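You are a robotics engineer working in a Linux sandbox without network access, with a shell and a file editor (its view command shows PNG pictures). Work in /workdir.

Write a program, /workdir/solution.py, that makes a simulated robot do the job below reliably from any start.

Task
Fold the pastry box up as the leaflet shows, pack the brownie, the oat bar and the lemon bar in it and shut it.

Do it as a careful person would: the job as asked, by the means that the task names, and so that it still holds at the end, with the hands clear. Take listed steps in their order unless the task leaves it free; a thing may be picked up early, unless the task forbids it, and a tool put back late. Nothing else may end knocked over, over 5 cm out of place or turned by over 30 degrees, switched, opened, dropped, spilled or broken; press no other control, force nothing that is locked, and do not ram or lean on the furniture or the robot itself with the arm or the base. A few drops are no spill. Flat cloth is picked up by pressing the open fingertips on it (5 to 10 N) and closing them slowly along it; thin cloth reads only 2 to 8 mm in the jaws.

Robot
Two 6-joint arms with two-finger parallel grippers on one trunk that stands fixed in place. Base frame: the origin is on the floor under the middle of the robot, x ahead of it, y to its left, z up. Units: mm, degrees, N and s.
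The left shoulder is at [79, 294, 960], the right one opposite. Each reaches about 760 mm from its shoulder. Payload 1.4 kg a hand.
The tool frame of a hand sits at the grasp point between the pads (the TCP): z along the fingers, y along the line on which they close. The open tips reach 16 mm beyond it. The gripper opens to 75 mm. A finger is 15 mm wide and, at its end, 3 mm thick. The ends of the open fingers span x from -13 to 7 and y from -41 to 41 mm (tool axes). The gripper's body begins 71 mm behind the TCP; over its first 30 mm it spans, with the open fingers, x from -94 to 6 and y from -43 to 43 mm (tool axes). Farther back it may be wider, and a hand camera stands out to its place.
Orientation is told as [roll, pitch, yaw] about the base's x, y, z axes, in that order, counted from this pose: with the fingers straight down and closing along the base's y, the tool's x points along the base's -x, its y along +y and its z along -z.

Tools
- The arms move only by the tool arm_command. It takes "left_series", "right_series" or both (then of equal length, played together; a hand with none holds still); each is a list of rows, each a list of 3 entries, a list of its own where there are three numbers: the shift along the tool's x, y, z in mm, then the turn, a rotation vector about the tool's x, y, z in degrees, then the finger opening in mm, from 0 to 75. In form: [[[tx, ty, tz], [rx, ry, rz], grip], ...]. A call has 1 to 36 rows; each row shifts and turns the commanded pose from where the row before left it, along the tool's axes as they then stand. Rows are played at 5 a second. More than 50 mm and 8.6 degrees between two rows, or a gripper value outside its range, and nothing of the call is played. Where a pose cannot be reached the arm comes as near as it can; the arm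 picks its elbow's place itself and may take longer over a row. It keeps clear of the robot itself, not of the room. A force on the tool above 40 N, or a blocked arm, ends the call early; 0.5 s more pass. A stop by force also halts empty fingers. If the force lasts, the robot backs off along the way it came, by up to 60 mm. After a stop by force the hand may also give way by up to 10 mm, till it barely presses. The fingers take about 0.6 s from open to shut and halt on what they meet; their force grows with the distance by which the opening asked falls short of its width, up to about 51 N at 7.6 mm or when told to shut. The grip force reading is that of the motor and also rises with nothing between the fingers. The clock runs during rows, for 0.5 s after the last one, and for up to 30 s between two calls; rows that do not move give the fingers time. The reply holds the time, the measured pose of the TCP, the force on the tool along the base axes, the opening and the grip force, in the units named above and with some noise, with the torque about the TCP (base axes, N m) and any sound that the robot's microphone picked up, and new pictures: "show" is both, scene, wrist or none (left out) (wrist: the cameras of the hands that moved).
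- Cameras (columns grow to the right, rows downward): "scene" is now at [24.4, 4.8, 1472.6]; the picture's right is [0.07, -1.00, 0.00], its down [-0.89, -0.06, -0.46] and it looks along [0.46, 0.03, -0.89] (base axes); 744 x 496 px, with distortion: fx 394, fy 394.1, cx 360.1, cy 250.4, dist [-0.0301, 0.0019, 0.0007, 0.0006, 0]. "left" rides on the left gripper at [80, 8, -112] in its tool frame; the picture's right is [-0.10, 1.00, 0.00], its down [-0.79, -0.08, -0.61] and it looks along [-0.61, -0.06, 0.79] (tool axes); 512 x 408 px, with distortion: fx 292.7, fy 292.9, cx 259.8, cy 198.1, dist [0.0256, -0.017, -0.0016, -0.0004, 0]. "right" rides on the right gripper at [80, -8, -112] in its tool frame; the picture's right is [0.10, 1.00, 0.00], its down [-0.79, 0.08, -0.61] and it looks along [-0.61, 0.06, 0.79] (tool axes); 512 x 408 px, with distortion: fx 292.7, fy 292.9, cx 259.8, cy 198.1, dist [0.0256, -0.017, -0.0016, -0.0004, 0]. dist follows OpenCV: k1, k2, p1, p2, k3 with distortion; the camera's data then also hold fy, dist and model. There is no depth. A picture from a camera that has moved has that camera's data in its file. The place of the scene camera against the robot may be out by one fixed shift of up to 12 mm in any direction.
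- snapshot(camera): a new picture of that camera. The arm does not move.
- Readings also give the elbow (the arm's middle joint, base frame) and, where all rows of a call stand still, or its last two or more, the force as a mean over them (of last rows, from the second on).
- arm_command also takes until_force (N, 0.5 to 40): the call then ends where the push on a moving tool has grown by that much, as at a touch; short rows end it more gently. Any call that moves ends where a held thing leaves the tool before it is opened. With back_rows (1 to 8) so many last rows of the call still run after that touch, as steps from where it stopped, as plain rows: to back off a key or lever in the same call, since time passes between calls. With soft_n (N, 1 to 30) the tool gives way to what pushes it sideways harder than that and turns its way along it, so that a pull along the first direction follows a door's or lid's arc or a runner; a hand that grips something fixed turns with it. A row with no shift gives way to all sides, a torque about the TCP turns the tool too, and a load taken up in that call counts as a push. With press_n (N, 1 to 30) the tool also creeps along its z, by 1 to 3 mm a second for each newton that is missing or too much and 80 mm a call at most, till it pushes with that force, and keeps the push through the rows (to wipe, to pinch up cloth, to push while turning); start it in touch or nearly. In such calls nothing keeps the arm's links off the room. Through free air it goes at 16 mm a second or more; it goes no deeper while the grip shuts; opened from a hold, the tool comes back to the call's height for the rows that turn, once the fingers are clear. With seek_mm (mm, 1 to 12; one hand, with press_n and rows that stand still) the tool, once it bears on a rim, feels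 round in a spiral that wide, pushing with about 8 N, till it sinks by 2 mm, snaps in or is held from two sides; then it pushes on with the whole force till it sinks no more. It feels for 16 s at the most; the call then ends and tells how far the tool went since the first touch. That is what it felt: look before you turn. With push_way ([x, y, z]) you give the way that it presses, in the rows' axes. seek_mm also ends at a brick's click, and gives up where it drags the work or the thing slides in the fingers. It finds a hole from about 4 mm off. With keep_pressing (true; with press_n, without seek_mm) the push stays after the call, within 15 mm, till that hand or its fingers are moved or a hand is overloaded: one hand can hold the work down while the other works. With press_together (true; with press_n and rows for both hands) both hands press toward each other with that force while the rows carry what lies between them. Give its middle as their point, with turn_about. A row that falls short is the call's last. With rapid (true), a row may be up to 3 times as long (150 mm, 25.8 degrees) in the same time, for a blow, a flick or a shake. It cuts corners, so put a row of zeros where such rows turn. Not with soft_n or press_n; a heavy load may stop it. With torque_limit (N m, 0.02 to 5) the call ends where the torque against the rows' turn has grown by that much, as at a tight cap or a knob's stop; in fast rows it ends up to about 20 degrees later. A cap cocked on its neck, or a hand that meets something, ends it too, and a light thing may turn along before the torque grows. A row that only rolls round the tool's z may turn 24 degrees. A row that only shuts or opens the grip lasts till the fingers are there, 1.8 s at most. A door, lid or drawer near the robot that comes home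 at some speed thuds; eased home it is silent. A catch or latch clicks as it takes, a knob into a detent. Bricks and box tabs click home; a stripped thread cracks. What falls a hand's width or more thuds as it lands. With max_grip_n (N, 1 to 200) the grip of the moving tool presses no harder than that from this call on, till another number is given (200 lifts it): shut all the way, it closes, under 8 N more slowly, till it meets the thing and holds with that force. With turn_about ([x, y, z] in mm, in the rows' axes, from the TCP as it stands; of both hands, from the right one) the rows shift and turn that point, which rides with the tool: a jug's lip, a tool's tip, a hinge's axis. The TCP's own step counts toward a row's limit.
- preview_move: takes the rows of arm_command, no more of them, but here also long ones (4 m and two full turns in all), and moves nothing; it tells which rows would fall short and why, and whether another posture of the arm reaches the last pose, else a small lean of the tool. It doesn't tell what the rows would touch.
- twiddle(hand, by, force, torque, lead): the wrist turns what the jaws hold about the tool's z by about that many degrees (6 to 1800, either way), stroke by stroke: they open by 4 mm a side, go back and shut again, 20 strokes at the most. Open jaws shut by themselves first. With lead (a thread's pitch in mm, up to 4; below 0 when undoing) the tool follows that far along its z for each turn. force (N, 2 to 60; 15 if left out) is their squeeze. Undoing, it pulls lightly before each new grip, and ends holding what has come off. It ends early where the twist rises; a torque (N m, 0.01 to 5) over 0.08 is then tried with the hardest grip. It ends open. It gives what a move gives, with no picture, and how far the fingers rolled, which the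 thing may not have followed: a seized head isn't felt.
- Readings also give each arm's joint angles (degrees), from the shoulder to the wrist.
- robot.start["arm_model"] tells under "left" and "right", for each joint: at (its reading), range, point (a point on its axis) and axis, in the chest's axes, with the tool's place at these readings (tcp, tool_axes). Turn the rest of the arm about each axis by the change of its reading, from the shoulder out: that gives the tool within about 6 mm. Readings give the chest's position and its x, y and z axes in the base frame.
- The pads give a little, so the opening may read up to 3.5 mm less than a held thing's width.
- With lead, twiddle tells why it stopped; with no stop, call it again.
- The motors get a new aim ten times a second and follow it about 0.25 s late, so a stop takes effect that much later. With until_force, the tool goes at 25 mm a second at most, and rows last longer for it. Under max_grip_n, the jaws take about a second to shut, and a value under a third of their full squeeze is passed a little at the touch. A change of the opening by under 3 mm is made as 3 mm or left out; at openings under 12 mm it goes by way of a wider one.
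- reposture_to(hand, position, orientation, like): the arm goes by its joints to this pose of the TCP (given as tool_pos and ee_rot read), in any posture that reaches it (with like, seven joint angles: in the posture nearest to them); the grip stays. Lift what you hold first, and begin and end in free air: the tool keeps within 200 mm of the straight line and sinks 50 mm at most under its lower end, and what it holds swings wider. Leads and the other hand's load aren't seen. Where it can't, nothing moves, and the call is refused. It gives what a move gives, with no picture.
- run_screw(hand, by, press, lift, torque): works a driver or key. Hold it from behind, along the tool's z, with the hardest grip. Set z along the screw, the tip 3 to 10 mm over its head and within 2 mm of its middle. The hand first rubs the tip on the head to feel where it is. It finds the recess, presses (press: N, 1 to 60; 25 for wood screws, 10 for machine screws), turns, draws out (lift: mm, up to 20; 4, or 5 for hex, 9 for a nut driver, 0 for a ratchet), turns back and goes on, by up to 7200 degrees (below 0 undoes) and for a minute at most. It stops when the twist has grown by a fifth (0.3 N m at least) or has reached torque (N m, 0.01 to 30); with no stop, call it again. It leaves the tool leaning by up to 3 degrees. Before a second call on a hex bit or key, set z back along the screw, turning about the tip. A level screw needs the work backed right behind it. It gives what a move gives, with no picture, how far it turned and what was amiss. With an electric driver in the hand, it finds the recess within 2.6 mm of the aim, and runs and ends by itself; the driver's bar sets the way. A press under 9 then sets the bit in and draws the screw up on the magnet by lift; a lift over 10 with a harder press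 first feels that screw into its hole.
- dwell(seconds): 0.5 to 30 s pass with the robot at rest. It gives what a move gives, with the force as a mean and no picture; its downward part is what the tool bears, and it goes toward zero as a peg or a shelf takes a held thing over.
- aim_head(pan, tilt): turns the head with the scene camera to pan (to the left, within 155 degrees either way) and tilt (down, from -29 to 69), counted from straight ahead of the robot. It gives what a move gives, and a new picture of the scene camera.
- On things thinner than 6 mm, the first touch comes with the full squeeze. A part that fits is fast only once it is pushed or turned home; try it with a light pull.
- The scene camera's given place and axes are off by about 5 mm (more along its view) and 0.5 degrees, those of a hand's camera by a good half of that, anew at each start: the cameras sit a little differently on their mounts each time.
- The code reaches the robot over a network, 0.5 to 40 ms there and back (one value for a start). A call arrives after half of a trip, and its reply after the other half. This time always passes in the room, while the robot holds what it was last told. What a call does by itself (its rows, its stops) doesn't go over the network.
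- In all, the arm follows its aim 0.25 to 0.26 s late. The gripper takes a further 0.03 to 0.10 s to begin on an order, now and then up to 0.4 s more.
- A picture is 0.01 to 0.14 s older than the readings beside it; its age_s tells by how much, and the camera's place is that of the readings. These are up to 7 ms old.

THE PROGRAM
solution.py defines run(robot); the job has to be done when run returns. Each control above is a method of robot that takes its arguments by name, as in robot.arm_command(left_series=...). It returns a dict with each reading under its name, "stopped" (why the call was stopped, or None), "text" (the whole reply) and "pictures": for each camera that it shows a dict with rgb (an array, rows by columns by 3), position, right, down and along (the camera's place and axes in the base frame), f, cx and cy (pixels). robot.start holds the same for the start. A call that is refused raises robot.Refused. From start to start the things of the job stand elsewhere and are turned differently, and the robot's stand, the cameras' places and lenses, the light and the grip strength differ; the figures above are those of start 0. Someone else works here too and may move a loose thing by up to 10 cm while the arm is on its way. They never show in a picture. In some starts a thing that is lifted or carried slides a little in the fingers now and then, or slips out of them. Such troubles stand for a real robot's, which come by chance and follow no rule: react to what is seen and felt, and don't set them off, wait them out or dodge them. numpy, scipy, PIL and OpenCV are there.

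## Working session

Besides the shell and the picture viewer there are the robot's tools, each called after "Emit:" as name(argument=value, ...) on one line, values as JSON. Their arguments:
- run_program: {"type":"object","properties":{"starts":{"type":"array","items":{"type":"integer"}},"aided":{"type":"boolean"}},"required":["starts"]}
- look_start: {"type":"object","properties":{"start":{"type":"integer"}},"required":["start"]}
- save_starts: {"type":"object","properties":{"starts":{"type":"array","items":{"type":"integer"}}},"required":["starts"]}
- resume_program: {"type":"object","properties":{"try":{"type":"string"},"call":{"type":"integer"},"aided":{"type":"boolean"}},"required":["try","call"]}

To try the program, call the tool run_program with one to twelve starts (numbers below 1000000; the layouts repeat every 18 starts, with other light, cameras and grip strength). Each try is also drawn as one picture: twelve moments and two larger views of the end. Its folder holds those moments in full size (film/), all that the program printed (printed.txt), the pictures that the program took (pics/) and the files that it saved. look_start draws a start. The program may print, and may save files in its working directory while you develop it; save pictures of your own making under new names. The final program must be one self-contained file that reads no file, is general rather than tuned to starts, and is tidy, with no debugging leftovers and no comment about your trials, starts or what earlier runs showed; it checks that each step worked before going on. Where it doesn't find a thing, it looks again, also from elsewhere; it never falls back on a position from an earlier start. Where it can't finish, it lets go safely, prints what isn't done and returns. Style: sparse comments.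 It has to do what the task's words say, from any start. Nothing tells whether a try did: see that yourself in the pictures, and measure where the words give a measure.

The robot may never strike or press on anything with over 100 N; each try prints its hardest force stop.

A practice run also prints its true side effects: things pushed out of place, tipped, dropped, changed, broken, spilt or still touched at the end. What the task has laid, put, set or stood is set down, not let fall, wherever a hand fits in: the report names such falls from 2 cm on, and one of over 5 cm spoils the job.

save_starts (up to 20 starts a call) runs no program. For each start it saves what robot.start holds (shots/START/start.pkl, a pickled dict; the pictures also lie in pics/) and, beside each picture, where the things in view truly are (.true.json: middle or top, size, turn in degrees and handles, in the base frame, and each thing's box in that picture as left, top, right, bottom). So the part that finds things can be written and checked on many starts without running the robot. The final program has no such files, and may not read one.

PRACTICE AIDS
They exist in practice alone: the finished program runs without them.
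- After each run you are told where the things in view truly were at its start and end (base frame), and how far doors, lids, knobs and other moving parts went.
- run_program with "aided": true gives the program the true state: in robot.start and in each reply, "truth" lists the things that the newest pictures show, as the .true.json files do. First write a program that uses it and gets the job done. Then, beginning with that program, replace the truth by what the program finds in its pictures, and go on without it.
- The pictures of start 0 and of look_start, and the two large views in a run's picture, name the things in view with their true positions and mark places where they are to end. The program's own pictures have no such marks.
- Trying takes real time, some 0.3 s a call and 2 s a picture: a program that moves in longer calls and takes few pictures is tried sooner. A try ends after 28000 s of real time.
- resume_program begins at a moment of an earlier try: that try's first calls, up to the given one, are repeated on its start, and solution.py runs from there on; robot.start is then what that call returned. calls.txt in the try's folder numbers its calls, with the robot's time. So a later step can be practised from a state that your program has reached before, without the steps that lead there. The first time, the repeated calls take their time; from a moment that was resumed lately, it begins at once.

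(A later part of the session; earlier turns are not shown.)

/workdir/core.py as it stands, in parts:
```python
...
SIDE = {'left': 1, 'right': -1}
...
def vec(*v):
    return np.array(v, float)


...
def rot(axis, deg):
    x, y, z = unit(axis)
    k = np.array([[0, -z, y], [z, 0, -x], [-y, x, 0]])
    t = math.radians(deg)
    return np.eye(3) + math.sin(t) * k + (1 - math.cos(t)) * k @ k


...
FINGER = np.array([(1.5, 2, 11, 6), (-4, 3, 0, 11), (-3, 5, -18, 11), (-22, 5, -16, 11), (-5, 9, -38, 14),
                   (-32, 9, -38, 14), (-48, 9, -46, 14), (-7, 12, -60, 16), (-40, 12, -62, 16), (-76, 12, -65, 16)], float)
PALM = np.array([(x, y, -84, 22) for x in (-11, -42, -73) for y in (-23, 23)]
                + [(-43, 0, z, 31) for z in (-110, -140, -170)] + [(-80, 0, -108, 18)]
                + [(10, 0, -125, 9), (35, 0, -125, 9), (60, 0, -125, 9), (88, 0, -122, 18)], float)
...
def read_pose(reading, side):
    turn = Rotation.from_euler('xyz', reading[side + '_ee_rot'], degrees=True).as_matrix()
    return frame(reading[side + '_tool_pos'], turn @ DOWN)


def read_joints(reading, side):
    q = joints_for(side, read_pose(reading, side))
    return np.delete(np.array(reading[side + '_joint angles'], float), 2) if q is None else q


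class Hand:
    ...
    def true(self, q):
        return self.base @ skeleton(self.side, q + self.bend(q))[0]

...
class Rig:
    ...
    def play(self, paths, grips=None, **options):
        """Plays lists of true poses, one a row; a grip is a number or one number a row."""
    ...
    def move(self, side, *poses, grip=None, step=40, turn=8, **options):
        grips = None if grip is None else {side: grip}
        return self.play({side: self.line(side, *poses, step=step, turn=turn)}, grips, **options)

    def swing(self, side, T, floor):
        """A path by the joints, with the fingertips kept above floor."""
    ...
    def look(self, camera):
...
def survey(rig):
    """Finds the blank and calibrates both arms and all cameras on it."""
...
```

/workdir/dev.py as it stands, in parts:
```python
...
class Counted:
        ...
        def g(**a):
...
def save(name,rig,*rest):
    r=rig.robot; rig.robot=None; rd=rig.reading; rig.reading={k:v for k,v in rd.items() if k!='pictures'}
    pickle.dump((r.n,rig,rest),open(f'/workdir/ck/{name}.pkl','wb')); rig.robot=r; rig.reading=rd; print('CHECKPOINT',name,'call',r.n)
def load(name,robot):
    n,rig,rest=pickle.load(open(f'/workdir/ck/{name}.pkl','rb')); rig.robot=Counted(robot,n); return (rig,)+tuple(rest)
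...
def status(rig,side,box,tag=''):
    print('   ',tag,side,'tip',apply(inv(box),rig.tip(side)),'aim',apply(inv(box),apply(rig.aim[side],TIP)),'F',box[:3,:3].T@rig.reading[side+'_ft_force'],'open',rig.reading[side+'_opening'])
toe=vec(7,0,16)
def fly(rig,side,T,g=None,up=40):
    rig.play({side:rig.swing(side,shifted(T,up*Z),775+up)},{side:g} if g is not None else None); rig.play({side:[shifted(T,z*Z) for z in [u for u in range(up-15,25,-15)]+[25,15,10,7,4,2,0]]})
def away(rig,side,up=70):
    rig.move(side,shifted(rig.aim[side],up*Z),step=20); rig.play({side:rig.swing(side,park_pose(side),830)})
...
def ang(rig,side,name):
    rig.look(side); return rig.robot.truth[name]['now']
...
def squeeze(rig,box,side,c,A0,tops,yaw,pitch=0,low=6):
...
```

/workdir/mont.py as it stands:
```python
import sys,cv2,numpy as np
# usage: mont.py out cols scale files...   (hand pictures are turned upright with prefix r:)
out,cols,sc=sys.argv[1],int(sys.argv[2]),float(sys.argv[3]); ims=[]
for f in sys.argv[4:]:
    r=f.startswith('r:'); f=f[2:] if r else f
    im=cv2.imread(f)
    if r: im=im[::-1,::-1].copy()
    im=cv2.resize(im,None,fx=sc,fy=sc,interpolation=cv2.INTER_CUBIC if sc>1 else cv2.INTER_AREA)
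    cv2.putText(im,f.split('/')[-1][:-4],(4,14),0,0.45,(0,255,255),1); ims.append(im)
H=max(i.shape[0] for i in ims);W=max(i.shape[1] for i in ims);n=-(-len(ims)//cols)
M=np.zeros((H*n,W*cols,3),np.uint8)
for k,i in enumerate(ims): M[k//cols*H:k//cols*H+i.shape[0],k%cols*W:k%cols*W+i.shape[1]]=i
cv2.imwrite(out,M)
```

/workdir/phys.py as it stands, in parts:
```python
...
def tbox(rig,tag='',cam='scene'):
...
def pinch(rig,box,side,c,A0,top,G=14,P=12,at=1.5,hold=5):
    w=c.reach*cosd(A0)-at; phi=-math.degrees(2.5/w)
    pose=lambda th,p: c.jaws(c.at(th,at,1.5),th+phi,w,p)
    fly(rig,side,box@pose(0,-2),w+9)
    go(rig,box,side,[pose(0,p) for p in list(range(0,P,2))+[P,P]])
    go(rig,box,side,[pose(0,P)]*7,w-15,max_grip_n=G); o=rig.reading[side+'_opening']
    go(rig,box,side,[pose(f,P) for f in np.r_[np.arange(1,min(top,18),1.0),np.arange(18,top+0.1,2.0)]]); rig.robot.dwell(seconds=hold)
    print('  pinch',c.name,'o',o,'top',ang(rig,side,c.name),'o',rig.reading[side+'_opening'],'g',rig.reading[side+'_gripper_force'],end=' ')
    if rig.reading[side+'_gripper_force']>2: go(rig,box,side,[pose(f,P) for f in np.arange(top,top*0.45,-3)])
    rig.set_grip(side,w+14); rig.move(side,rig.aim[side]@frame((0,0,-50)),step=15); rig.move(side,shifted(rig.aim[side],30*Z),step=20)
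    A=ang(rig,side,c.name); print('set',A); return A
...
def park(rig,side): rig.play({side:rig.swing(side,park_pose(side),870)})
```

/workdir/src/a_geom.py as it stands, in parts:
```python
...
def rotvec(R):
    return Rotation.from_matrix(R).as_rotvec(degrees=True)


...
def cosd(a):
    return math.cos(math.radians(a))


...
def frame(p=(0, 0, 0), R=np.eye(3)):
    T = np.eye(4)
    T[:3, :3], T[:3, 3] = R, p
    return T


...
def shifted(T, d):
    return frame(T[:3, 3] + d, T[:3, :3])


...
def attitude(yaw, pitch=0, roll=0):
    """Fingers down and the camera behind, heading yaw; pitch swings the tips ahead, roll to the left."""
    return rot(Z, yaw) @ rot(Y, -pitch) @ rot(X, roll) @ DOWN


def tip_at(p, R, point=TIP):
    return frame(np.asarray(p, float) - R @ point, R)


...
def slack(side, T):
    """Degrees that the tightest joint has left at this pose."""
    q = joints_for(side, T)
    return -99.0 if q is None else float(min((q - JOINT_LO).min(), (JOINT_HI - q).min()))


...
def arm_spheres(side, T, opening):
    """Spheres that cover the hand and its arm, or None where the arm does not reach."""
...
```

View /workdir/v/o0.png

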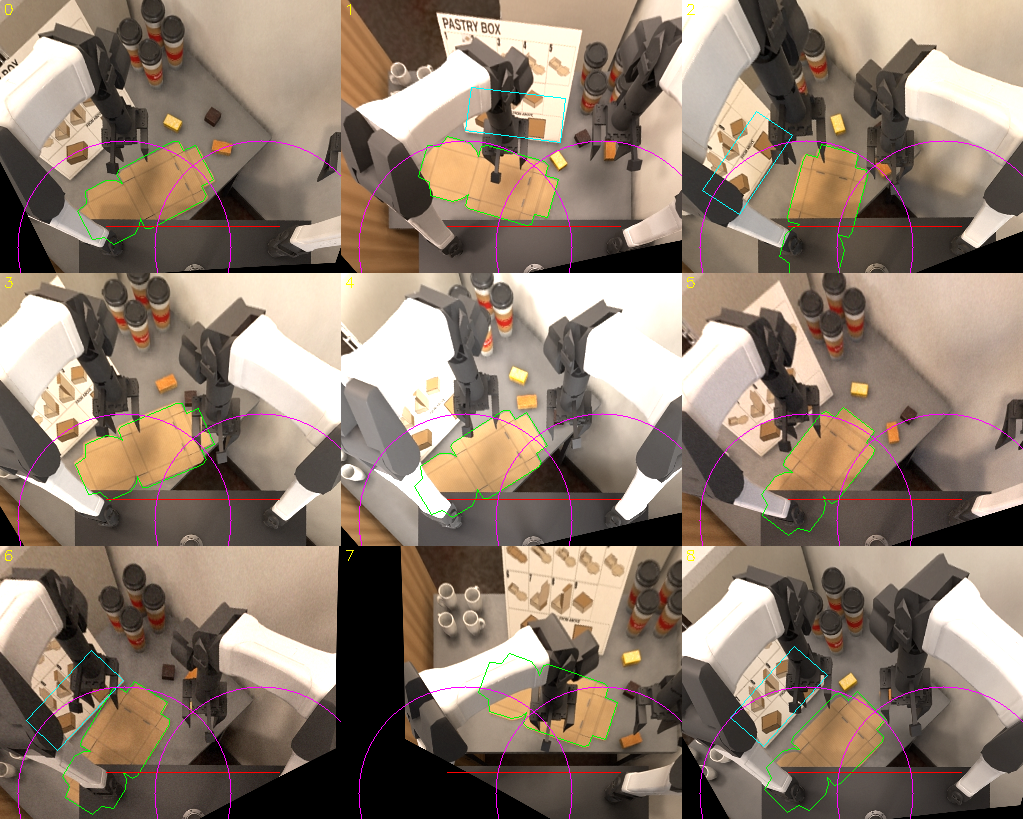

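View /workdir/v/o1.png

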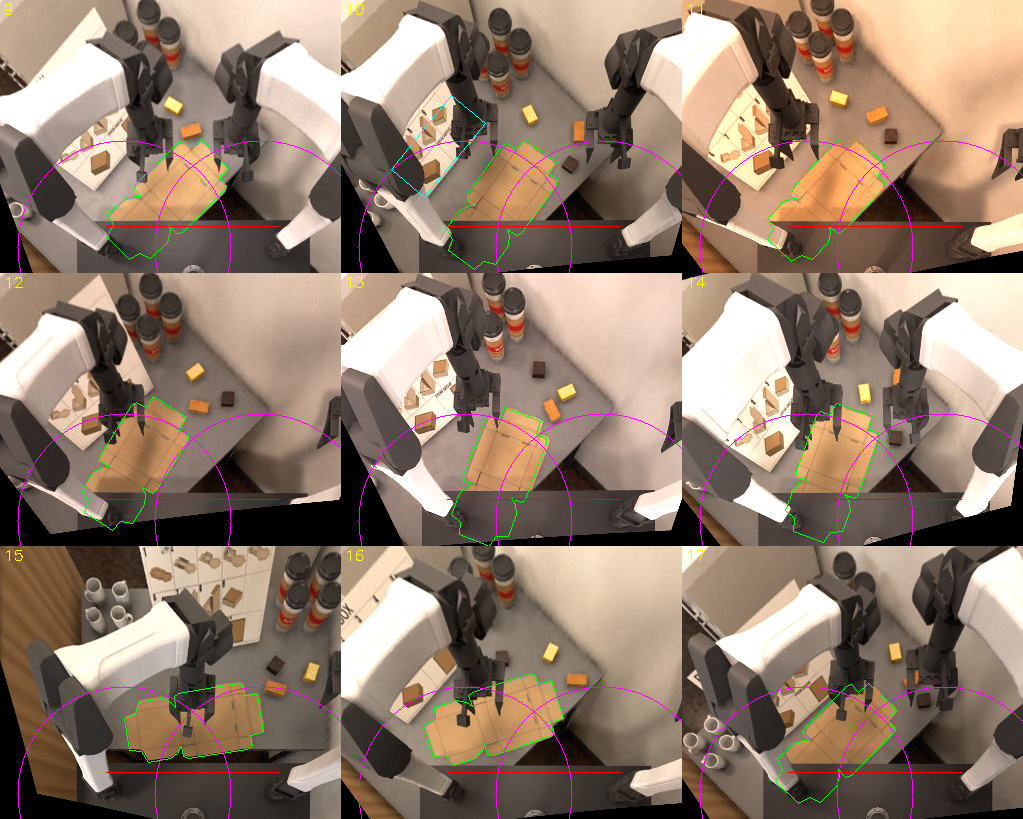

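View /workdir/runs/037_start17/film.png

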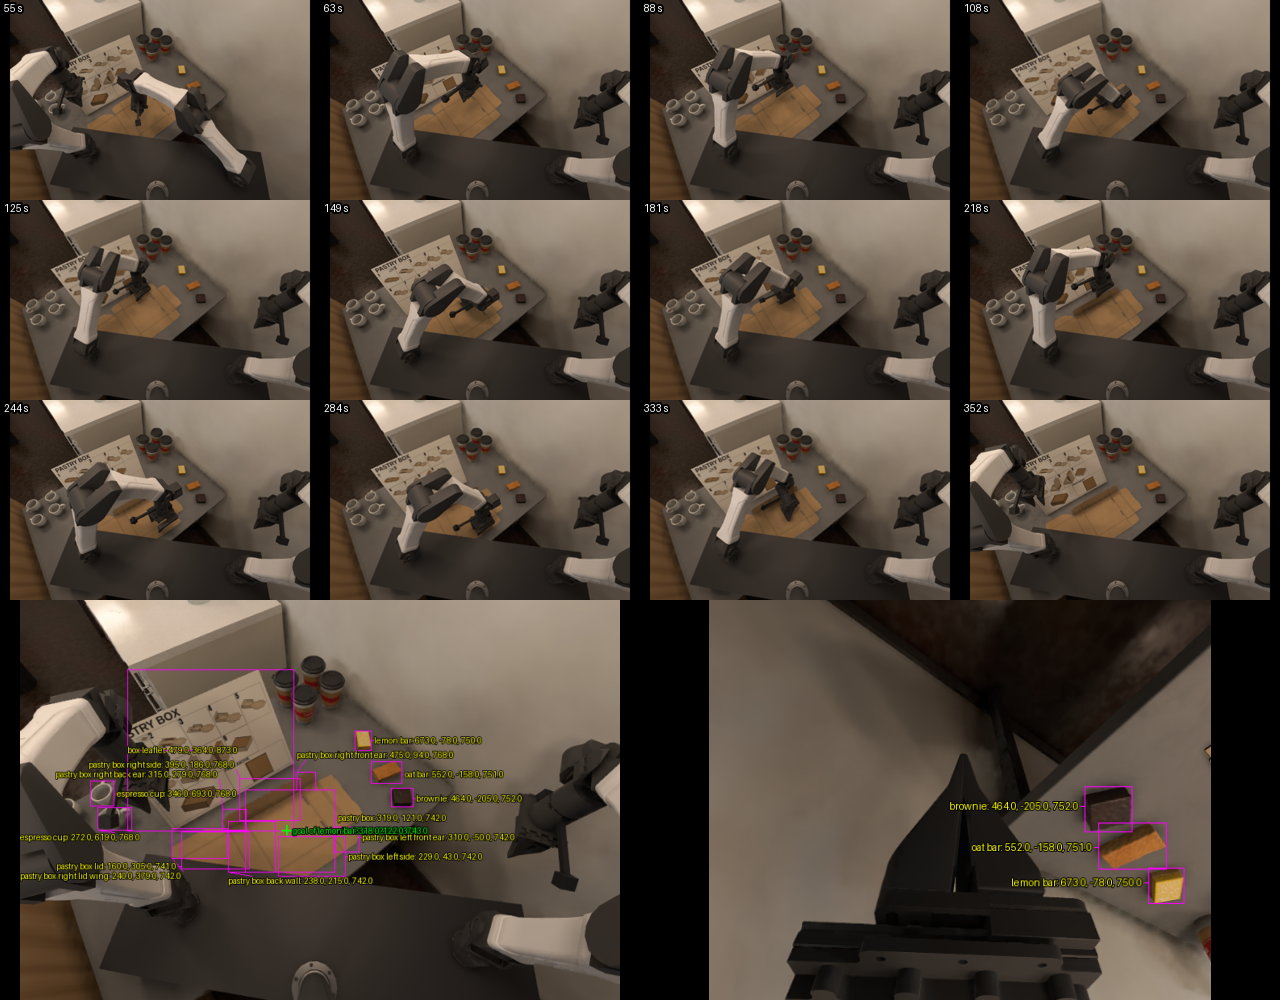

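```bash
cd /workdir; for r in 028 030 033 034 035; do echo "== $r"; cut -c1-420 runs/${r}_start17/printed.txt | head -22; done; python3 -c "import mujoco" 2>&1 | tail -1
```

```text
== 028
   refind [ 1.1 -0. ] 0.2 236
right side 14 11 0 hold
0 t70.1 -0.0 r56.2 z-2.6 in87.3,1.5 g10|10 t72.2 9.7 r54.8 z-2.6 in86.6,1.7 g15|10 t74.1 9.7 r54.9 z-2.6 in86.7,1.7 g14|10 t76.1 9.7 r54.9 z-2.6 in86.7,1.7 g14|10 t78.0 9.7 r54.9 z-2.6 in86.7,1.7 g13|10 t80.0 9.8 r54.9 z-2.7 in86.8,1.7 g13|10 t81.9 9.8 r54.9 z-2.7 in86.8,1.7 g13|end 0.0
   refind [-0.3 -1.2] -0.1 249
right side 14 11 25 hold
0 t94.5 0.0 r55.8 z-3.7 in93.8,0.4 g14|10 t96.1 9.2 r55.3 z-4.0 in94.4,0.3 g11|10 t98.0 9.3 r55.1 z-4.0 in94.2,0.3 g12|10 t100.0 9.3 r55.1 z-3.9 in94.2,0.4 g11|10 t102.0 9.3 r55.2 z-3.9 in94.2,0.3 g11|10 t103.9 9.3 r55.2 z-3.9 in94.3,0.3 g11|10 t105.9 9.3 r55.2 z-3.9 in94.3,0.3 g10|end 0.0
   refind [ 1.2 -0.4] -0.0 249
right side 16 12 25 fast
0 t118.8 0.0 r55.9 z-4.7 in94.8,-0.4 g11|42 t122.2 0.0 r42.0 z27.4 in101.5,3.0 g0|42 t124.1 0.0 r41.7 z27.3 in101.6,3.1 g0|42 t126.0 0.0 r41.7 z27.3 in101.6,3.1 g0|end 0.0
   refind [-12.4   4.5] -1.0 202
left side 16 12 0 fast
0 t139.2 0.0 r-55.0 z-2.6 in-89.3,1.4 g14|42 t142.5 4.1 r-38.0 z25.0 in-96.2,4.1 g0|42 t144.5 4.1 r-38.0 z25.1 in-96.3,4.2 g0|42 t146.4 4.1 r-38.1 z25.1 in-96.3,4.2 g0|end 4.1
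== 030
   refind [0.7 0.1] 0.3 233
right side 26 17 from 0.0
0 0.1 o61.4 in83.2 g25 | [4.4, 0.6, 27.6]
5 4.6 o61.1 in83.5 g25 | 10 10.0 o61.1 in83.2 g23 | 15 0.0 o39.7 in90.2 g0 | end 0.0
   refind [-2.4 -1.1] -0.4 205
left side 14 12 from 0.0
0 0.0 o62.4 in-84.9 g12 | [0.7, -3.4, 24.4]
5 4.2 o62.4 in-84.4 g10 | 10 9.7 o62.1 in-84.7 g9 | 15 14.7 o61.8 in-84.6 g15 | 20 20.0 o61.4 in-85.1 g12 | 25 4.0 o41.9 in-90.3 g0 | end 4.0
   refind [-1.  -0.2] -0.0 174
left side 14 12 from 4.0
0 6.1 o62.4 in-85.8 g12 | [0.9, -3.2, 27.4]
5 10.5 o62.1 in-85.9 g10 | 10 15.9 o61.8 in-86.0 g9 | 15 21.1 o61.4 in-86.5 g13 | 20 26.6 o61.1 in-86.8 g12 | 25 25.4 o53.1 in-95.2 g6 | 30 29.1 o51.2 in-96.7 g15 | 35 34.3 o50.6 in-97.3 g10 | 40 38.8 o50.6 in-96.7 g11 | 45 43.9 o50.6 in-96.7 g11 | 50 48.3 o50.6 in-96.0 g11 | end 19.0
   refind [13.5  6. ] 2.2 162
left side 14 12 from 19.0
0 19.0 o58.6 in-86.8 g11 | [-0.7, -2.8, 26.2]
5 23.1 o58.2 in-87.0 g9 | 10 28.9 o57.6 in-87.2 g13 | 15 34.4 o57.0 in-87.3 g10 | 20 40.1 o52.8 in-92.3 g7 | 25 44.3 o49.0 in-96.5 g14 | 30 49.0 o48.6 in-96.7 g13 | 35 54.4 o48.6 in-96.7 g11 | 40 59.1 o48.3 in-96.3 g10 | 45 64.1 o48.0 in-96.0 g9 | 50 69.8 o46.7 in-96.1 g8 | end 35.0
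== 033
P 5 [-0.4, -0.4, 12.1] asked 60 o 60.2 g 2.0
P 10 [2.1, -1.2, 22.7] asked 50 o 50.9 g 4.4
P 15 [-0.2, -2.0, 28.9] asked 40 o 41.0 g 5.8
   refind [0.8 0.1] 0.4 272
  pinch left side 20 15 1.5 0 Fz 28.6: 0 0.0 o51.8 in4.0 g20 | 3 2.6 o51.5 in4.3 g19 | 6 5.7 o51.5 in4.3 g19 | 9 8.7 o51.5 in4.3 g19 | 12 11.5 o51.5 in4.5 g18 | 15 14.6 o51.5 in4.4 g18 | 18 17.9 o51.5 in5.1 g18 | 21 21.2 o51.5 in5.7 g18 |   [74] stopped stopped in row 3 (left hand): the held thing left the tool; the commanded pose is now the measured one
24 3.9 o38.7 in11.6 g0 | set 4.0
   refind [-0.3  3. ] 1.3 165
  pinch right side 18 14 1.5 20 Fz 29.9: 0 0.0 o48.3 in5.9 g14 | 3 2.5 o48.3 in6.0 g14 | 6 4.8 o48.3 in5.9 g16 | 9 -0.0 o39.0 in7.4 g0 | set 0.0
   refind [ 2.  -0.5] -0.2 72
CHECKPOINT sides1 call 98
== 034
   refind [0.7 0.1] 0.2 291
  pinch left side 14 12 1.5 0 Fz 24.9: 0 -0.0 o55.0 in2.1 g9 | 8 7.5 o54.4 in2.0 g13 | 16 9.5 o54.4 in2.2 g14 | 24 0.0 o41.3 in5.5 g0 | set 0.0
   refind [-0.8  1.6] -0.1 164
  pinch right side 14 12 1.5 0 Fz 0.7: 0 0.0 o39.7 in6.3 g0 | set 0.0
   refind [ 0.8 -0.1] 0.0 166
  pinch right side 14 12 1.5 0 Fz 0.7: 0 0.0 o39.4 in11.5 g0 | set 0.0
   refind [-1.3 -0.5] -0.2 56
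CHECKPOINT sides1 call 81
== 035
   refind [ 0.6 -0.3] 0.2 291
  pinch right side 14 12 1.5 0 Fz 20.1: 0 -0.0 o56.0 in-0.2 g14 | 8 7.8 o55.7 in-1.0 g12 | 16 0.0 o39.4 in3.2 g0 | set 0.0
   refind [ 1.4 -1. ] -0.0 177
  pinch left side 14 12 1.5 0 Fz 25.4: 0 0.0 o55.0 in1.1 g8 | 6 5.5 o54.7 in1.5 g14 | 12 12.3 o54.4 in1.9 g13 | 18 18.6 o54.1 in2.1 g12 | set 5.6
   refind [-4.  -0.7] 0.5 119
  pinch left side 14 12 1.5 0 Fz 25.3: 0 5.5 o54.4 in0.4 g9 | 8 13.3 o54.1 in0.0 g13 | 16 21.7 o53.8 in0.8 g12 | 24 30.6 o51.8 in3.9 g12 | 32 39.0 o51.8 in3.9 g12 | 40 47.5 o51.5 in4.6 g11 | 48 56.2 o51.2 in6.3 g9 | 52 60.1 o50.9 in6.1 g9 | set 28.4
   refind [-2.6  3.8] 1.7 71
CHECKPOINT sides1 call 101
dict_keys(['stopped', 'text', 'left hand would fall short', 'truth', 'pictures']) left hand would fall short: row 3, 4 (row 3: the arm would meet the robot's body; short by 2.0 mm and 8.0 degrees; no clear posture reaches the last pose from here; it does with the tool turned by [-2.0, 14.0, -6.0] degrees about the base axes)
```

```bash
cd /workdir; ls shots/0 shots/0/pics; python3 - <<'E'
import json,glob,numpy as np
for s in range(18):
    seen={}
    for f in glob.glob(f'shots/{s}/pics/*.true.json'):
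        d=json.load(open(f))
        for t in (d if isinstance(d,list) else d.get('things',d)):
            seen.setdefault(t['name'],[]).append(t)
    out=[]
    for k,v in seen.items():
        if k.startswith('pastry box ') or k.startswith('goal'): continue
        for t in v[:1]:
            c=t.get('centre') or t.get('top'); out.append('%s(%d,%d y%s)'%(k[:7],c[0],c[1],round(t.get('yaw',0))))
    print(s,' '.join(sorted(out)))
print(seen.get('box leaflet'))
E
cat ortho_all.py
```

```text
shots/0:
pics
start.pkl

shots/0/pics:
000_left.json
000_left.png
000_left.true.json
000_right.json
000_right.png
000_right.true.json
000_scene.json
000_scene.png
000_scene.true.json
0 brownie(632,-76 y-35) lemon b(603,98 y63) oat bar(499,-116 y-102) pastry (336,138 y28)
1 box lea(645,81 y-97) brownie(541,-214 y-152) lemon b(442,-108 y35) oat bar(490,-334 y0) pastry (335,121 y-16)
2 box lea(433,561 y-34) brownie(563,-30 y125) lemon b(585,156 y17) oat bar(406,-30 y30) pastry (286,210 y75)
3 brownie(585,1 y2) lemon b(565,-116 y11) oat bar(650,108 y114) pastry (392,137 y23)
4 brownie(517,-109 y-89) lemon b(698,66 y-113) oat bar(585,28 y-85) pastry (351,167 y32)
5 brownie(517,-143 y51) lemon b(626,72 y83) oat bar(440,-74 y-170) pastry (338,203 y52)
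6 box lea(471,522 y-43) brownie(596,111 y174) lemon b(448,-18 y109) oat bar(579,2 y-35) pastry (329,299 y58)
7 brownie(516,-426 y151) lemon b(653,-423 y103) oat bar(296,-421 y109) pastry (448,-140 y-19)
8 box lea(489,423 y-42) brownie(525,-198 y178) lemon b(559,121 y-53) oat bar(502,-64 y-79) pastry (299,165 y45)
9 brownie(555,-131 y-48) lemon b(681,84 y59) oat bar(572,9 y-74) pastry (325,56 y44)
10 box lea(505,423 y-39) brownie(430,-159 y54) lemon b(646,17 y26) oat bar(571,-197 y179) pastry (316,97 y54)
11 brownie(556,-71 y-90) lemon b(715,154 y72) oat bar(645,-12 y-67) pastry (326,161 y47)
12 brownie(596,-153 y87) lemon b(710,-9 y127) oat bar(560,-27 y-100) pastry (380,215 y58)
13 brownie(712,-9 y-95) lemon b(611,-128 y114) oat bar(534,-65 y26) pastry (329,127 y69)
14 brownie(423,-98 y83) lemon b(617,37 y8) oat bar(675,-110 y-7) pastry (349,164 y70)
15 brownie(605,-350 y143) lemon b(574,-503 y-17) oat bar(507,-350 y73) pastry (379,-87 y9)
16 brownie(652,145 y91) lemon b(674,-67 y155) oat bar(557,-181 y-92) pastry (409,101 y18)
17 brownie(464,-205 y97) lemon b(673,-78 y-169) oat bar(552,-158 y122) pastry (335,117 y45)
None
from dev import *
import json
ims=[]
for s in range(18):
    st=pickle.load(open(f'shots/{s}/start.pkl','rb')); v=View(st['pictures']['scene'])
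    cell=4.4
    gy,gx=np.meshgrid(np.arange(850,-650,-cell),np.arange(1150,-50,-cell))
    im=sample(v.rgb,v.pixels(np.stack([gx,gy,np.full_like(gx,740)],-1)),cv2.BORDER_CONSTANT)[...,::-1].copy()
    im=np.clip(im*1.4,0,255).astype(np.uint8)
    px=lambda p:(int((850-p[1])/cell),int((1150-p[0])/cell))
    th={}
    for cam in ('left','right','scene'):
        for t in json.load(open(f'shots/{s}/pics/000_{cam}.true.json'))['things']: th[t['name']]=t
    b=th['pastry box']; B=frame((*b['centre'][:2],740),rot(Z,b['yaw']))
    cv2.polylines(im,[np.array([px(p) for p in apply(B,np.c_[OUTLINE,np.zeros(len(OUTLINE))])])],True,(0,255,0),1)
    for n,t in th.items():
        if 'leaflet' in n:
            F=frame((*t['centre'][:2],740),rot(Z,t['yaw'])); cv2.polylines(im,[np.array([px(p) for p in apply(F,[(210,96,0),(-210,96,0),(-210,-96,0),(210,-96,0)])])],True,(255,255,0),1)
    cv2.line(im,px((155,380)),px((155,-380)),(0,0,255),1)
    for y in (300,-300): cv2.circle(im,px((60,y)),int(475/cell),(255,0,255),1)
    cv2.putText(im,str(s),(3,14),0,0.5,(0,255,255),1); ims.append(im)
for k in (0,1): cv2.imwrite(f'v/o{k}.png',np.vstack([np.hstack(ims[9*k+3*r:9*k+3*r+3]) for r in range(3)]))
```

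```bash
cd /workdir
cat > solution.py <<'E'
import sys; sys.path.insert(0,'/workdir')
from phys import *
def run(robot):
    rig=Rig(Counted(robot)); box=survey(rig); print(box[:3,3])
    rig.off=box@inv(tbox(rig)); print('off',rig.off[:3,3])
    save('cal15',rig,box)
    rng=np.random.default_rng(0); out=[]
    side='left'; away(rig,'right')
    rig.play({side:rig.swing(side,tip_at((400,200,850),attitude(-20)),850)})
    C0=rig.hands[side].command
    while len(out)<260:
        p=vec(rng.uniform(150,330),rng.uniform(-100,330),rng.uniform(740,800))
        T=tip_at(p,attitude(rng.uniform(-120,60),rng.choice([0,0,20,40]),rng.choice([0,0,-30,30,-60,60])))
        A=shifted(T,(120,0,0))
        if slack(side,T)<4 or slack(side,A)<4: continue
        rows=[];last=C0
        for C in (A,T):
            d=inv(last)@C; rows.append([d[:3,3].tolist(),rotvec(d[:3,:3]).tolist(),60]); last=C
        r=robot.preview_move(left_series=rows)
        out.append((T,r.get('left hand would fall short'),r['text']))
    pickle.dump(out,open('/workdir/ck/prev.pkl','wb'))
    q=rig.reading[side+'_joint angles']
    r=rig.robot.reposture_to(hand=side,position=rig.reading[side+'_tool_pos'],orientation=rig.reading[side+'_ee_rot'],like=q)
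    print(rig.reading[side+'_tool_pos'],r[side+'_tool_pos'],rig.reading['time'],r['time'],C0[:3,3])
E
```

```text
(no output)
```

Emit:
run_program(starts=[15], aided=true)

```text
start 15: the program ran to its end; ended at 65 s after 305 calls; force stops 0; side effects: none; picture: runs/038_start15/film.png
truly, at the start (base frame, mm): pastry box middle [379.0, -87.0, 741.0], turned 9.0 degrees; brownie middle [605.0, -350.0, 752.0], turned 143.0 degrees; pastry box inside top [378.0, -85.0, 743.0], turned 9.0 degrees; oat bar middle [507.0, -350.0, 751.0], turned 73.0 degrees; lemon bar middle [574.0, -503.0, 750.0], turned -17.0 degrees; pastry box left back ear middle [242.0, 17.0, 741.0], turned to 0.0 degrees (shut 90.0, open 0.0); pastry box back wall middle [360.0, 36.0, 741.0], turned to -0.0 degrees (shut 90.0, open 0.0); pastry box left side middle [261.0, -104.0, 741.0], turned to -0.0 degrees (shut 90.0, open 0.0); pastry box left lid wing middle [234.0, 141.0, 741.0], turned to 0.0 degrees (shut 90.0, open 0.0); pastry box lid middle [342.0, 154.0, 741.0], turned to 0.0 degrees (shut 90.0, open 0.0); pastry box right back ear middle [478.0, 53.0, 741.0], turned to 0.0 degrees (shut 90.0, open 0.0); pastry box inner wall middle [406.0, -270.0, 741.0], turned to -0.0 degrees (shut 90.0, open 0.0); pastry box left front ear middle [279.0, -226.0, 741.0], turned to -0.0 degrees (shut 90.0, open 0.0); pastry box right side middle [496.0, -69.0, 741.0], turned to 0.0 degrees (shut 90.0, open 0.0); pastry box wall top middle [402.0, -240.0, 741.0], turned to -0.0 degrees (shut 90.0, open 0.0); pastry box front wall middle [397.0, -209.0, 741.0], turned to -0.0 degrees (shut 90.0, open 0.0)
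truly, at the end (base frame, mm): pastry box middle [379.0, -87.0, 741.0], turned 9.0 degrees; brownie middle [605.0, -350.0, 752.0], turned 143.0 degrees; pastry box inside top [378.0, -85.0, 743.0], turned 9.0 degrees; oat bar middle [507.0, -350.0, 751.0], turned 73.0 degrees; lemon bar middle [574.0, -503.0, 750.0], turned -17.0 degrees; pastry box right lid wing middle [449.0, 174.0, 741.0], turned to 0.0 degrees (shut 90.0, open 0.0); pastry box lid middle [342.0, 154.0, 741.0], turned to 0.0 degrees (shut 90.0, open 0.0); pastry box lid flap middle [325.0, 267.0, 741.0], turned to 0.0 degrees (shut 90.0, open 0.0); pastry box back wall middle [360.0, 36.0, 741.0], turned to -0.0 degrees (shut 90.0, open 0.0); pastry box right back ear middle [478.0, 53.0, 741.0], turned to 0.0 degrees (shut 90.0, open 0.0); pastry box left lid wing middle [234.0, 141.0, 741.0], turned to 0.0 degrees (shut 90.0, open 0.0); pastry box left front ear middle [279.0, -226.0, 741.0], turned to -0.0 degrees (shut 90.0, open 0.0); pastry box left back ear middle [242.0, 17.0, 741.0], turned to 0.0 degrees (shut 90.0, open 0.0); pastry box inner wall middle [406.0, -270.0, 741.0], turned to -0.0 degrees (shut 90.0, open 0.0); pastry box wall top middle [402.0, -240.0, 741.0], turned to -0.0 degrees (shut 90.0, open 0.0); pastry box front wall middle [397.0, -209.0, 741.0], turned to -0.0 degrees (shut 90.0, open 0.0)
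truly, parts that move: pastry box left back ear turns from 90 (shut) to 0 (open) degrees: 0 at the start, 0 to 0 on the way, 0 at the end; pastry box back wall turns from 90 (shut) to 0 (open) degrees: -0 at the start, -0 to -0 on the way, -0 at the end; pastry box left side turns from 90 (shut) to 0 (open) degrees: -0 at the start, -0 to -0 on the way, -0 at the end; pastry box left lid wing turns from 90 (shut) to 0 (open) degrees: 0 at the start, 0 to 0 on the way, 0 at the end; pastry box lid turns from 90 (shut) to 0 (open) degrees: 0 at the start, 0 to 0 on the way, 0 at the end; pastry box right back ear turns from 90 (shut) to 0 (open) degrees: 0 at the start, 0 to 0 on the way, 0 at the end; pastry box inner wall turns from 90 (shut) to 0 (open) degrees: -0 at the start, -0 to -0 on the way, -0 at the end; pastry box left front ear turns from 90 (shut) to 0 (open) degrees: -0 at the start, -0 to -0 on the way, -0 at the end
[382.2 -86.1 740. ]
[41] : (379 -87 741 y9 t0) 
off [3.6 0.7 0. ]
CHECKPOINT cal15 call 41
[397.2, 197.9, 865.1] [396.9, 197.4, 865.4] 63.3 64.7 [397.2 196.8 865. ]
```

```bash
cd /workdir; cat > t.py <<'E'
from dev import *
out=pickle.load(open('ck/prev.pkl','rb'))
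def chest(S,x0=155,z0=880,z1=919):
    d=np.c_[np.maximum(S[:,0]-x0,0),np.maximum(abs(S[:,1])-380,0),np.maximum(np.maximum(z0-S[:,2],S[:,2]-z1),0)]
    return (np.linalg.norm(d,axis=1)-S[:,3])
for z0 in (700,800,840,870,900):
  rows=[]
  for T,f,t in out:
    S=arm_spheres('left',T,60)[:-2]; g=chest(S,z0=z0)
    rows.append((g.min(),bool(f and 'body' in f),int(g.argmin())))
  a=np.array(rows)
  print(z0,'blocked max gaps',np.sort(a[a[:,1]==1,0])[-8:],'free min',np.sort(a[a[:,1]==0,0])[:12],int(a[:,1].sum()))
print(set((f or '')[:90] for _,f,_ in out if f and 'body' not in f))
E
python3 t.py
```

```text
700 blocked max gaps [-11.  -10.4  -7.9  -4.7  -0.9  -0.1   1.3  10.1] free min [-18. -18. -18. -18. -18. -18. -18. -18. -18. -18. -18. -18.] 118
800 blocked max gaps [-7.9 -7.7 -3.8 -2.1 -0.9 -0.1  1.3 10.1] free min [-18. -18. -18. -18. -18. -18. -18. -18. -18. -18. -18. -18.] 118
840 blocked max gaps [ 1.3  1.6  8.2  9.1 10.1 25.7 28.2 29.1] free min [-18. -18. -18. -18. -18. -18. -18. -18. -18. -18. -18. -18.] 118
870 blocked max gaps [25.8 26.8 30.9 35.4 35.8 38.  48.6 49.8] free min [-18. -18. -18. -18. -18. -18. -18. -18. -18. -18. -18. -18.] 118
900 blocked max gaps [39.8 48.6 50.  50.4 53.7 55.8 64.8 67.9] free min [-18.  -18.  -18.  -18.  -18.  -18.  -17.8 -17.1 -15.1 -13.1 -12.6 -11.2] 118
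set()
```

```bash
cd /workdir; cat > t.py <<'E'
from dev import *
out=pickle.load(open('ck/prev.pkl','rb'))
SS=np.array([arm_spheres('left',T,60)[:-2] for T,f,t in out]); B=np.array([bool(f and 'body' in f) for T,f,t in out])
n=len(FINGER)*2+len(PALM); cam=list(range(n-4,n))
def chest(S,x0,z0,z1,y0):
    d=np.stack([np.maximum(S[...,0]-x0,0),np.maximum(abs(S[...,1])-y0,0),np.maximum(np.maximum(z0-S[...,2],S[...,2]-z1),0)],-1)
    return (np.linalg.norm(d,axis=-1)-S[...,3])
res=[]
for usecam in (0,1):
  S=SS if usecam else np.delete(SS,cam,1)
  for x0 in range(100,171,10):
    for z0 in range(700,901,20):
      for z1 in (900,920,940,960):
        g=chest(S,x0,z0,z1,380).min(1)
        for m in range(-10,50,5): res.append((int(((g<m)!=B).sum()),usecam,x0,z0,z1,m))
res.sort(); print(res[:12])
_,uc,x0,z0,z1,m=res[0]
S=SS if uc else np.delete(SS,cam,1); G=chest(S,x0,z0,z1,380); g=G.min(1)
for i in np.flatnonzero((g<m)!=B): print(B[i],round(g[i]),S[i,G[i].argmin()],G[i].argmin(),(out[i][1] or '')[:100])
E
python3 t.py; python3 mont.py v/a.png 2 1 runs/038_start15/film/0[05]*.png; ls runs/038_start15/pics | head -5
```

```text
[(28, 1, 150, 700, 900, -10), (28, 1, 150, 720, 900, -10), (28, 1, 150, 740, 900, -10), (28, 1, 150, 760, 900, -10), (28, 1, 150, 780, 900, -10), (28, 1, 150, 800, 900, -10), (29, 1, 150, 820, 900, -10), (30, 1, 130, 800, 920, 5), (30, 1, 140, 700, 900, -5), (30, 1, 140, 720, 900, -5), (30, 1, 140, 740, 900, -5), (30, 1, 140, 760, 900, -5)]
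True 4 [172.1  89.7 819.   18. ] 33 row 2 (row 2: the arm would meet the robot's body; short by 5.0 mm and 0.0 degrees; no clear posture
False -12 [155.5 273.3 885.9  18. ] 33 
False -18 [ 96.9  50.9 881.8  18. ] 33 
True -5 [162.6  67.4 865.   18. ] 33 row 2 (row 2: the arm would meet the robot's body; short by 15.0 mm and 0.0 degrees; no clear postur
False -18 [134.8  80.3 880.6  18. ] 33 
True -6 [162.  -49.  825.5  18. ] 33 row 2 (row 2: the arm would meet the robot's body; short by 14.0 mm and 0.0 degrees; no clear postur
True -3 [165.1 132.4 837.   18. ] 33 row 2 (row 2: the arm would meet the robot's body; short by 15.0 mm and 0.0 degrees; no clear postur
True -3 [167.6 -47.9 921.8  31. ] 27 row 2 (row 2: the arm would meet the robot's body; short by 8.0 mm and 0.0 degrees; no clear posture
True -9 [157.  126.3 834.8  16. ] 19 row 2 (row 2: the arm would meet the robot's body; short by 19.0 mm and 0.0 degrees; no clear postur
False -18 [147.6 307.7 778.9  18. ] 33 
False -18 [103.6  78.1 883.6  18. ] 33 
False -18 [133.7  70.  880.9  18. ] 33 
False -14 [153.7 362.8 899.1  18. ] 33 
True -8 [160.2 -45.9 791.1  18. ] 33 row 2 (row 2: the arm would meet the robot's body; short by 26.0 mm and 0.0 degrees; no clear postur
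True -4 [175.9  42.7 908.7  31. ] 27 row 2 (row 2: the arm would meet the robot's body; short by 14.0 mm and 0.0 degrees; no clear postur
False -18 [ 89.5  61.3 893.2  18. ] 33 
False -18 [124.  198.3 895.1  18. ] 33 
False -18 [122.  301.2 879.5  18. ] 33 
True 5 [ 170.9 -129.8  836.2   16. ] 19 row 2 (row 2: the arm would meet the robot's body; short by 6.0 mm and 0.0 degrees; no clear posture
True 15 [183.1 111.1 852.4  18. ] 33 row 2 (row 2: the arm would meet the robot's body; short by 4.0 mm and 0.0 degrees; no clear posture
False -18 [135.7  18.1 882.5  18. ] 33 
False -18 [137.6  12.7 897.1  18. ] 33 
False -17 [105.8 -28.  901.3  18. ] 33 
True 0 [ 168.3 -104.7  794.8   18. ] 33 row 2 (row 2: the arm would meet the robot's body; short by 5.0 mm and 0.0 degrees; no clear posture
True 6 [174.3  64.2 868.8  18. ] 33 row 2 (row 2: the arm would meet the robot's body; short by 9.0 mm and 0.0 degrees; no clear posture
False -11 [148.9  82.8 907.1  18. ] 33 
False -18 [140.1 207.8 890.2  18. ] 33 
False -18 [126.5 147.6 894.6  18. ] 33 
000_left.json
000_left.png
000_right.json
000_right.png
000_scene.json
```

```bash
cd /workdir; cat > t.py <<'E'
from dev import *
out=pickle.load(open('ck/prev.pkl','rb'))
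SS=np.array([arm_spheres('left',T,60)[:-2] for T,f,t in out]); B=np.array([bool(f and 'body' in f) for T,f,t in out])
def chest(S,x0,z0,z1,y0):
    d=np.stack([np.maximum(S[...,0]-x0,0),np.maximum(abs(S[...,1])-y0,0),np.maximum(np.maximum(z0-S[...,2],S[...,2]-z1),0)],-1)
    return (np.linalg.norm(d,axis=-1)-S[...,3])
res=[]
for y0 in (100,150,200,250,300,380):
  for x0 in range(120,181,10):
    for z0 in (700,760,780,800,820):
      for z1 in range(820,921,10):
        g=chest(SS,x0,z0,z1,y0).min(1)
        for m in range(-10,50,5): res.append((int(((g<m)!=B).sum()),y0,x0,z0,z1,m))
res.sort(); print(res[:12])
_,y0,x0,z0,z1,m=res[0]
S=SS; G=chest(S,x0,z0,z1,y0); g=G.min(1)
for i in np.flatnonzero((g<m)!=B): print(B[i],round(g[i]),S[i,G[i].argmin()],G[i].argmin(),(out[i][1] or '')[:80])
E
python3 t.py
```

```text
[(15, 250, 160, 700, 860, -5), (15, 250, 160, 760, 860, -5), (15, 250, 160, 780, 860, -5), (15, 250, 160, 800, 860, -5), (15, 380, 160, 800, 860, -5), (15, 380, 160, 820, 860, -5), (16, 250, 150, 700, 850, 5), (16, 250, 150, 760, 850, 5), (16, 250, 150, 780, 850, 5), (16, 250, 150, 800, 850, 5), (16, 250, 160, 820, 860, -5), (16, 300, 160, 800, 860, -5)]
True 33 [ 75.8 300.8 837.3  18. ] 33 row 2 (row 2: the arm would meet the robot's body; short by 105.0 mm and 0.0 deg
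True 63 [227.6 265.8 775.4   6. ] 10 row 2 (row 2: the arm would meet the robot's body; short by 54.0 mm and 0.0 degr
False -12 [164.4 -34.2 854.8  16. ] 17 
False -11 [156.6 236.2 822.   11. ] 1 
False -16 [158.  130.5 854.8  16. ] 17 
False -11 [151.4 -14.1 781.7  11. ] 11 
False -11 [157.8  -3.1 822.6  11. ] 11 
False -6 [155.6 -32.9 799.9   6. ] 10 
True 5 [183.1 111.1 852.4  18. ] 33 row 2 (row 2: the arm would meet the robot's body; short by 4.0 mm and 0.0 degre
False -11 [164.9  83.5 838.1  16. ] 17 
False -9 [ 164.6 -105.   857.2   14. ] 16 
False -10 [161.4 141.4 824.3  11. ] 11 
True -1 [174.3  64.2 868.8  18. ] 33 row 2 (row 2: the arm would meet the robot's body; short by 9.0 mm and 0.0 degre
False -16 [160.1 136.5 821.3  16. ] 17 
True -4 [172.1 223.5 841.8  16. ] 17 row 2 (row 2: the arm would meet the robot's body; short by 28.0 mm and 0.0 degr
```

View /workdir/v/a.png

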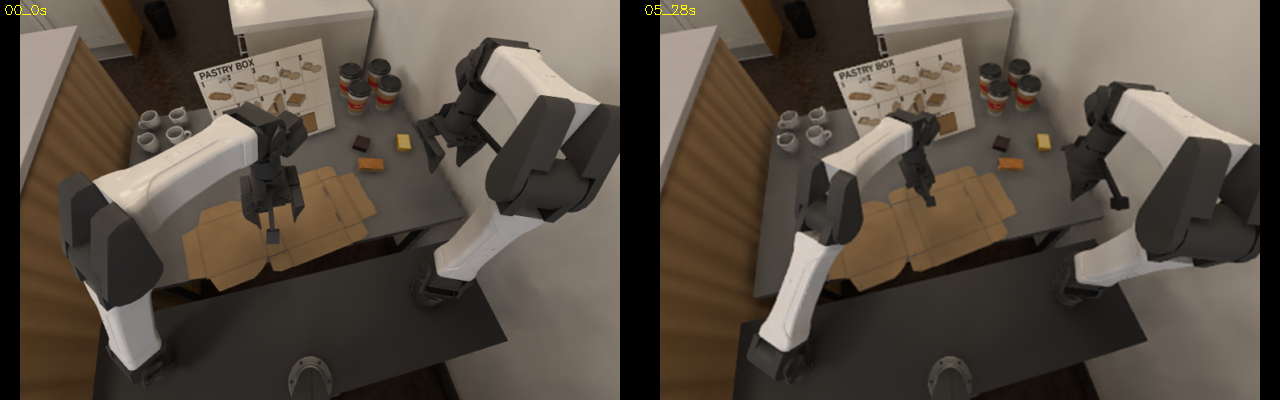

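```bash
cd /workdir; cat > ops.py <<'E'
from dev import *
from phys import tbox,now,park
def chest_gap(S):
    d=np.c_[np.maximum(S[:,0]-165,0),np.maximum(abs(S[:,1])-380,0),np.maximum(np.maximum(800-S[:,2],S[:,2]-862),0)]
    return float((np.linalg.norm(d,axis=1)-S[:,3]).min())
def margin(side,T,w=60):
    s=slack(side,T)
    if s<0: return s-50
    return min(3*(s-2),chest_gap(arm_spheres(side,T,w)[:-2]))
class Crease:
    def __init__(s,name,h,u,reach,span):
        s.name,s.h0,s.u,s.reach,s.span=name,vec(*h,1.5),vec(*u,0),reach,span; s.a=np.cross(s.u,Z); s.put(0,1)
    def put(s,along,flip):
        s.h=s.h0+along*s.a; s.R=attitude(math.degrees(math.atan2(s.u[1],s.u[0]))+90*flip); return s
    def at(s,angle,r,n=0): return s.h+rot(s.a,angle)@(r*s.u+n*Z)
    def jaws(s,inner,lean,w,press=0):
        S=rot(s.a,lean); return tip_at(inner+S@s.u*w/2-press*Z,S@s.R)
CR={c.name:c for c in [Crease('right side',(91.3,0),(1,0),55.3,60),Crease('left side',(-91.3,0),(-1,0),55.3,60),
    Crease('inner wall',(0,-158.5),(0,-1),53.5,20),Crease('right lid wing',(86.8,260),(1,0),47.4,35),Crease('left lid wing',(-86.8,260),(-1,0),47.4,35),
    Crease('lid flap',(0,334),(0,1),47.6,50)]}
def choose(box,c,leans=(0,60)):
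    best=[]
    for side in SIDE:
        for flip in (1,-1):
            for along in np.linspace(-c.span,c.span,5):
                c.put(along,flip)
                m=min(margin(side,box@c.jaws(c.at(l,0),l,w)) for l in leans for w in (3,c.reach+8))
                best.append((min(m,30)-abs(along)/20,side,along,flip,m))
    _,side,along,flip,m=max(best); c.put(along,flip); print('  choose',c.name,side,along,flip,round(m)); return side
def go(rig,box,side,poses,grip=None,**o): return rig.play({side:[box@T for T in poses]},None if grip is None else {side:grip},**o)
def opening(rig,side): return rig.reading[side+'_opening']
def pinch(rig,box,side,c,A0,top,G=14,P=12,at=1.5,rate=0.25,hold=4,log=False):
    w=c.reach*cosd(A0)-at; phi=-math.degrees(2.5/w)
    pose=lambda th,p: c.jaws(c.at(th,at,1.5),th+phi,w,p)
    fly(rig,side,box@pose(0,-2),w+9)
    go(rig,box,side,[pose(0,p) for p in list(range(0,P,2))+[P,P]])
    go(rig,box,side,[pose(0,P)]*7,w-7,max_grip_n=G); o=opening(rig,side); th=0
    print('  pinch',c.name,'from %.1f o %.1f g %.0f Fz %.0f:'%(A0,o,rig.reading[side+'_gripper_force'],rig.reading[side+'_ft_force'][2]),end=' ')
    while th<top and rig.reading[side+'_gripper_force']>2.5:
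        nx=min(top,th+(8 if th==0 else 4)); go(rig,box,side,[pose(f,P) for f in np.arange(th,nx+0.01,1 if th==0 else rate)[1:]]); th=nx
        print('%d:%s%.1f/%.0f'%(th,'%.0f '%ang(rig,side,c.name) if log else '',opening(rig,side),rig.reading[side+'_gripper_force']),end=' ')
    if rig.reading[side+'_gripper_force']>2.5:
        rig.robot.dwell(seconds=hold); print('top',ang(rig,side,c.name),end=' ')
        go(rig,box,side,[pose(f,P) for f in np.arange(th,th*0.45,-3)])
    rig.play({side:[rig.aim[side],shifted(rig.aim[side],P*Z)]},{side:w+12}); rig.move(side,rig.aim[side]@frame((0,0,-40)),step=15); rig.move(side,shifted(rig.aim[side],30*Z),step=20)
    A=ang(rig,side,c.name); print('set',A); return A
E
cat > solution.py <<'E'
import sys; sys.path.insert(0,'/workdir')
from ops import *
def run(robot):
    rig,box=load('cal15',robot)
    for y,yaw in ((330,-110),):
        T=tip_at((420,y,800),attitude(yaw,30)); rig.play({'left':rig.swing('left',T,800)+[T]}); v=rig.look('left'); pickle.dump(v,open('/workdir/ck/plate.pkl','wb'))
    park(rig,'left')
    for name,G,P in (('inner wall',14,12),('right side',14,12),('left side',14,12),('right lid wing',20,15),('left lid wing',10,10),('lid flap',14,12)):
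        c=CR[name]; box=tbox(rig); side=choose(box,c)
        pinch(rig,box,side,c,0,56,G=G,P=P); park(rig,side)
    box=tbox(rig); save('p1',rig,box)
E
```

```text
(no output)
```

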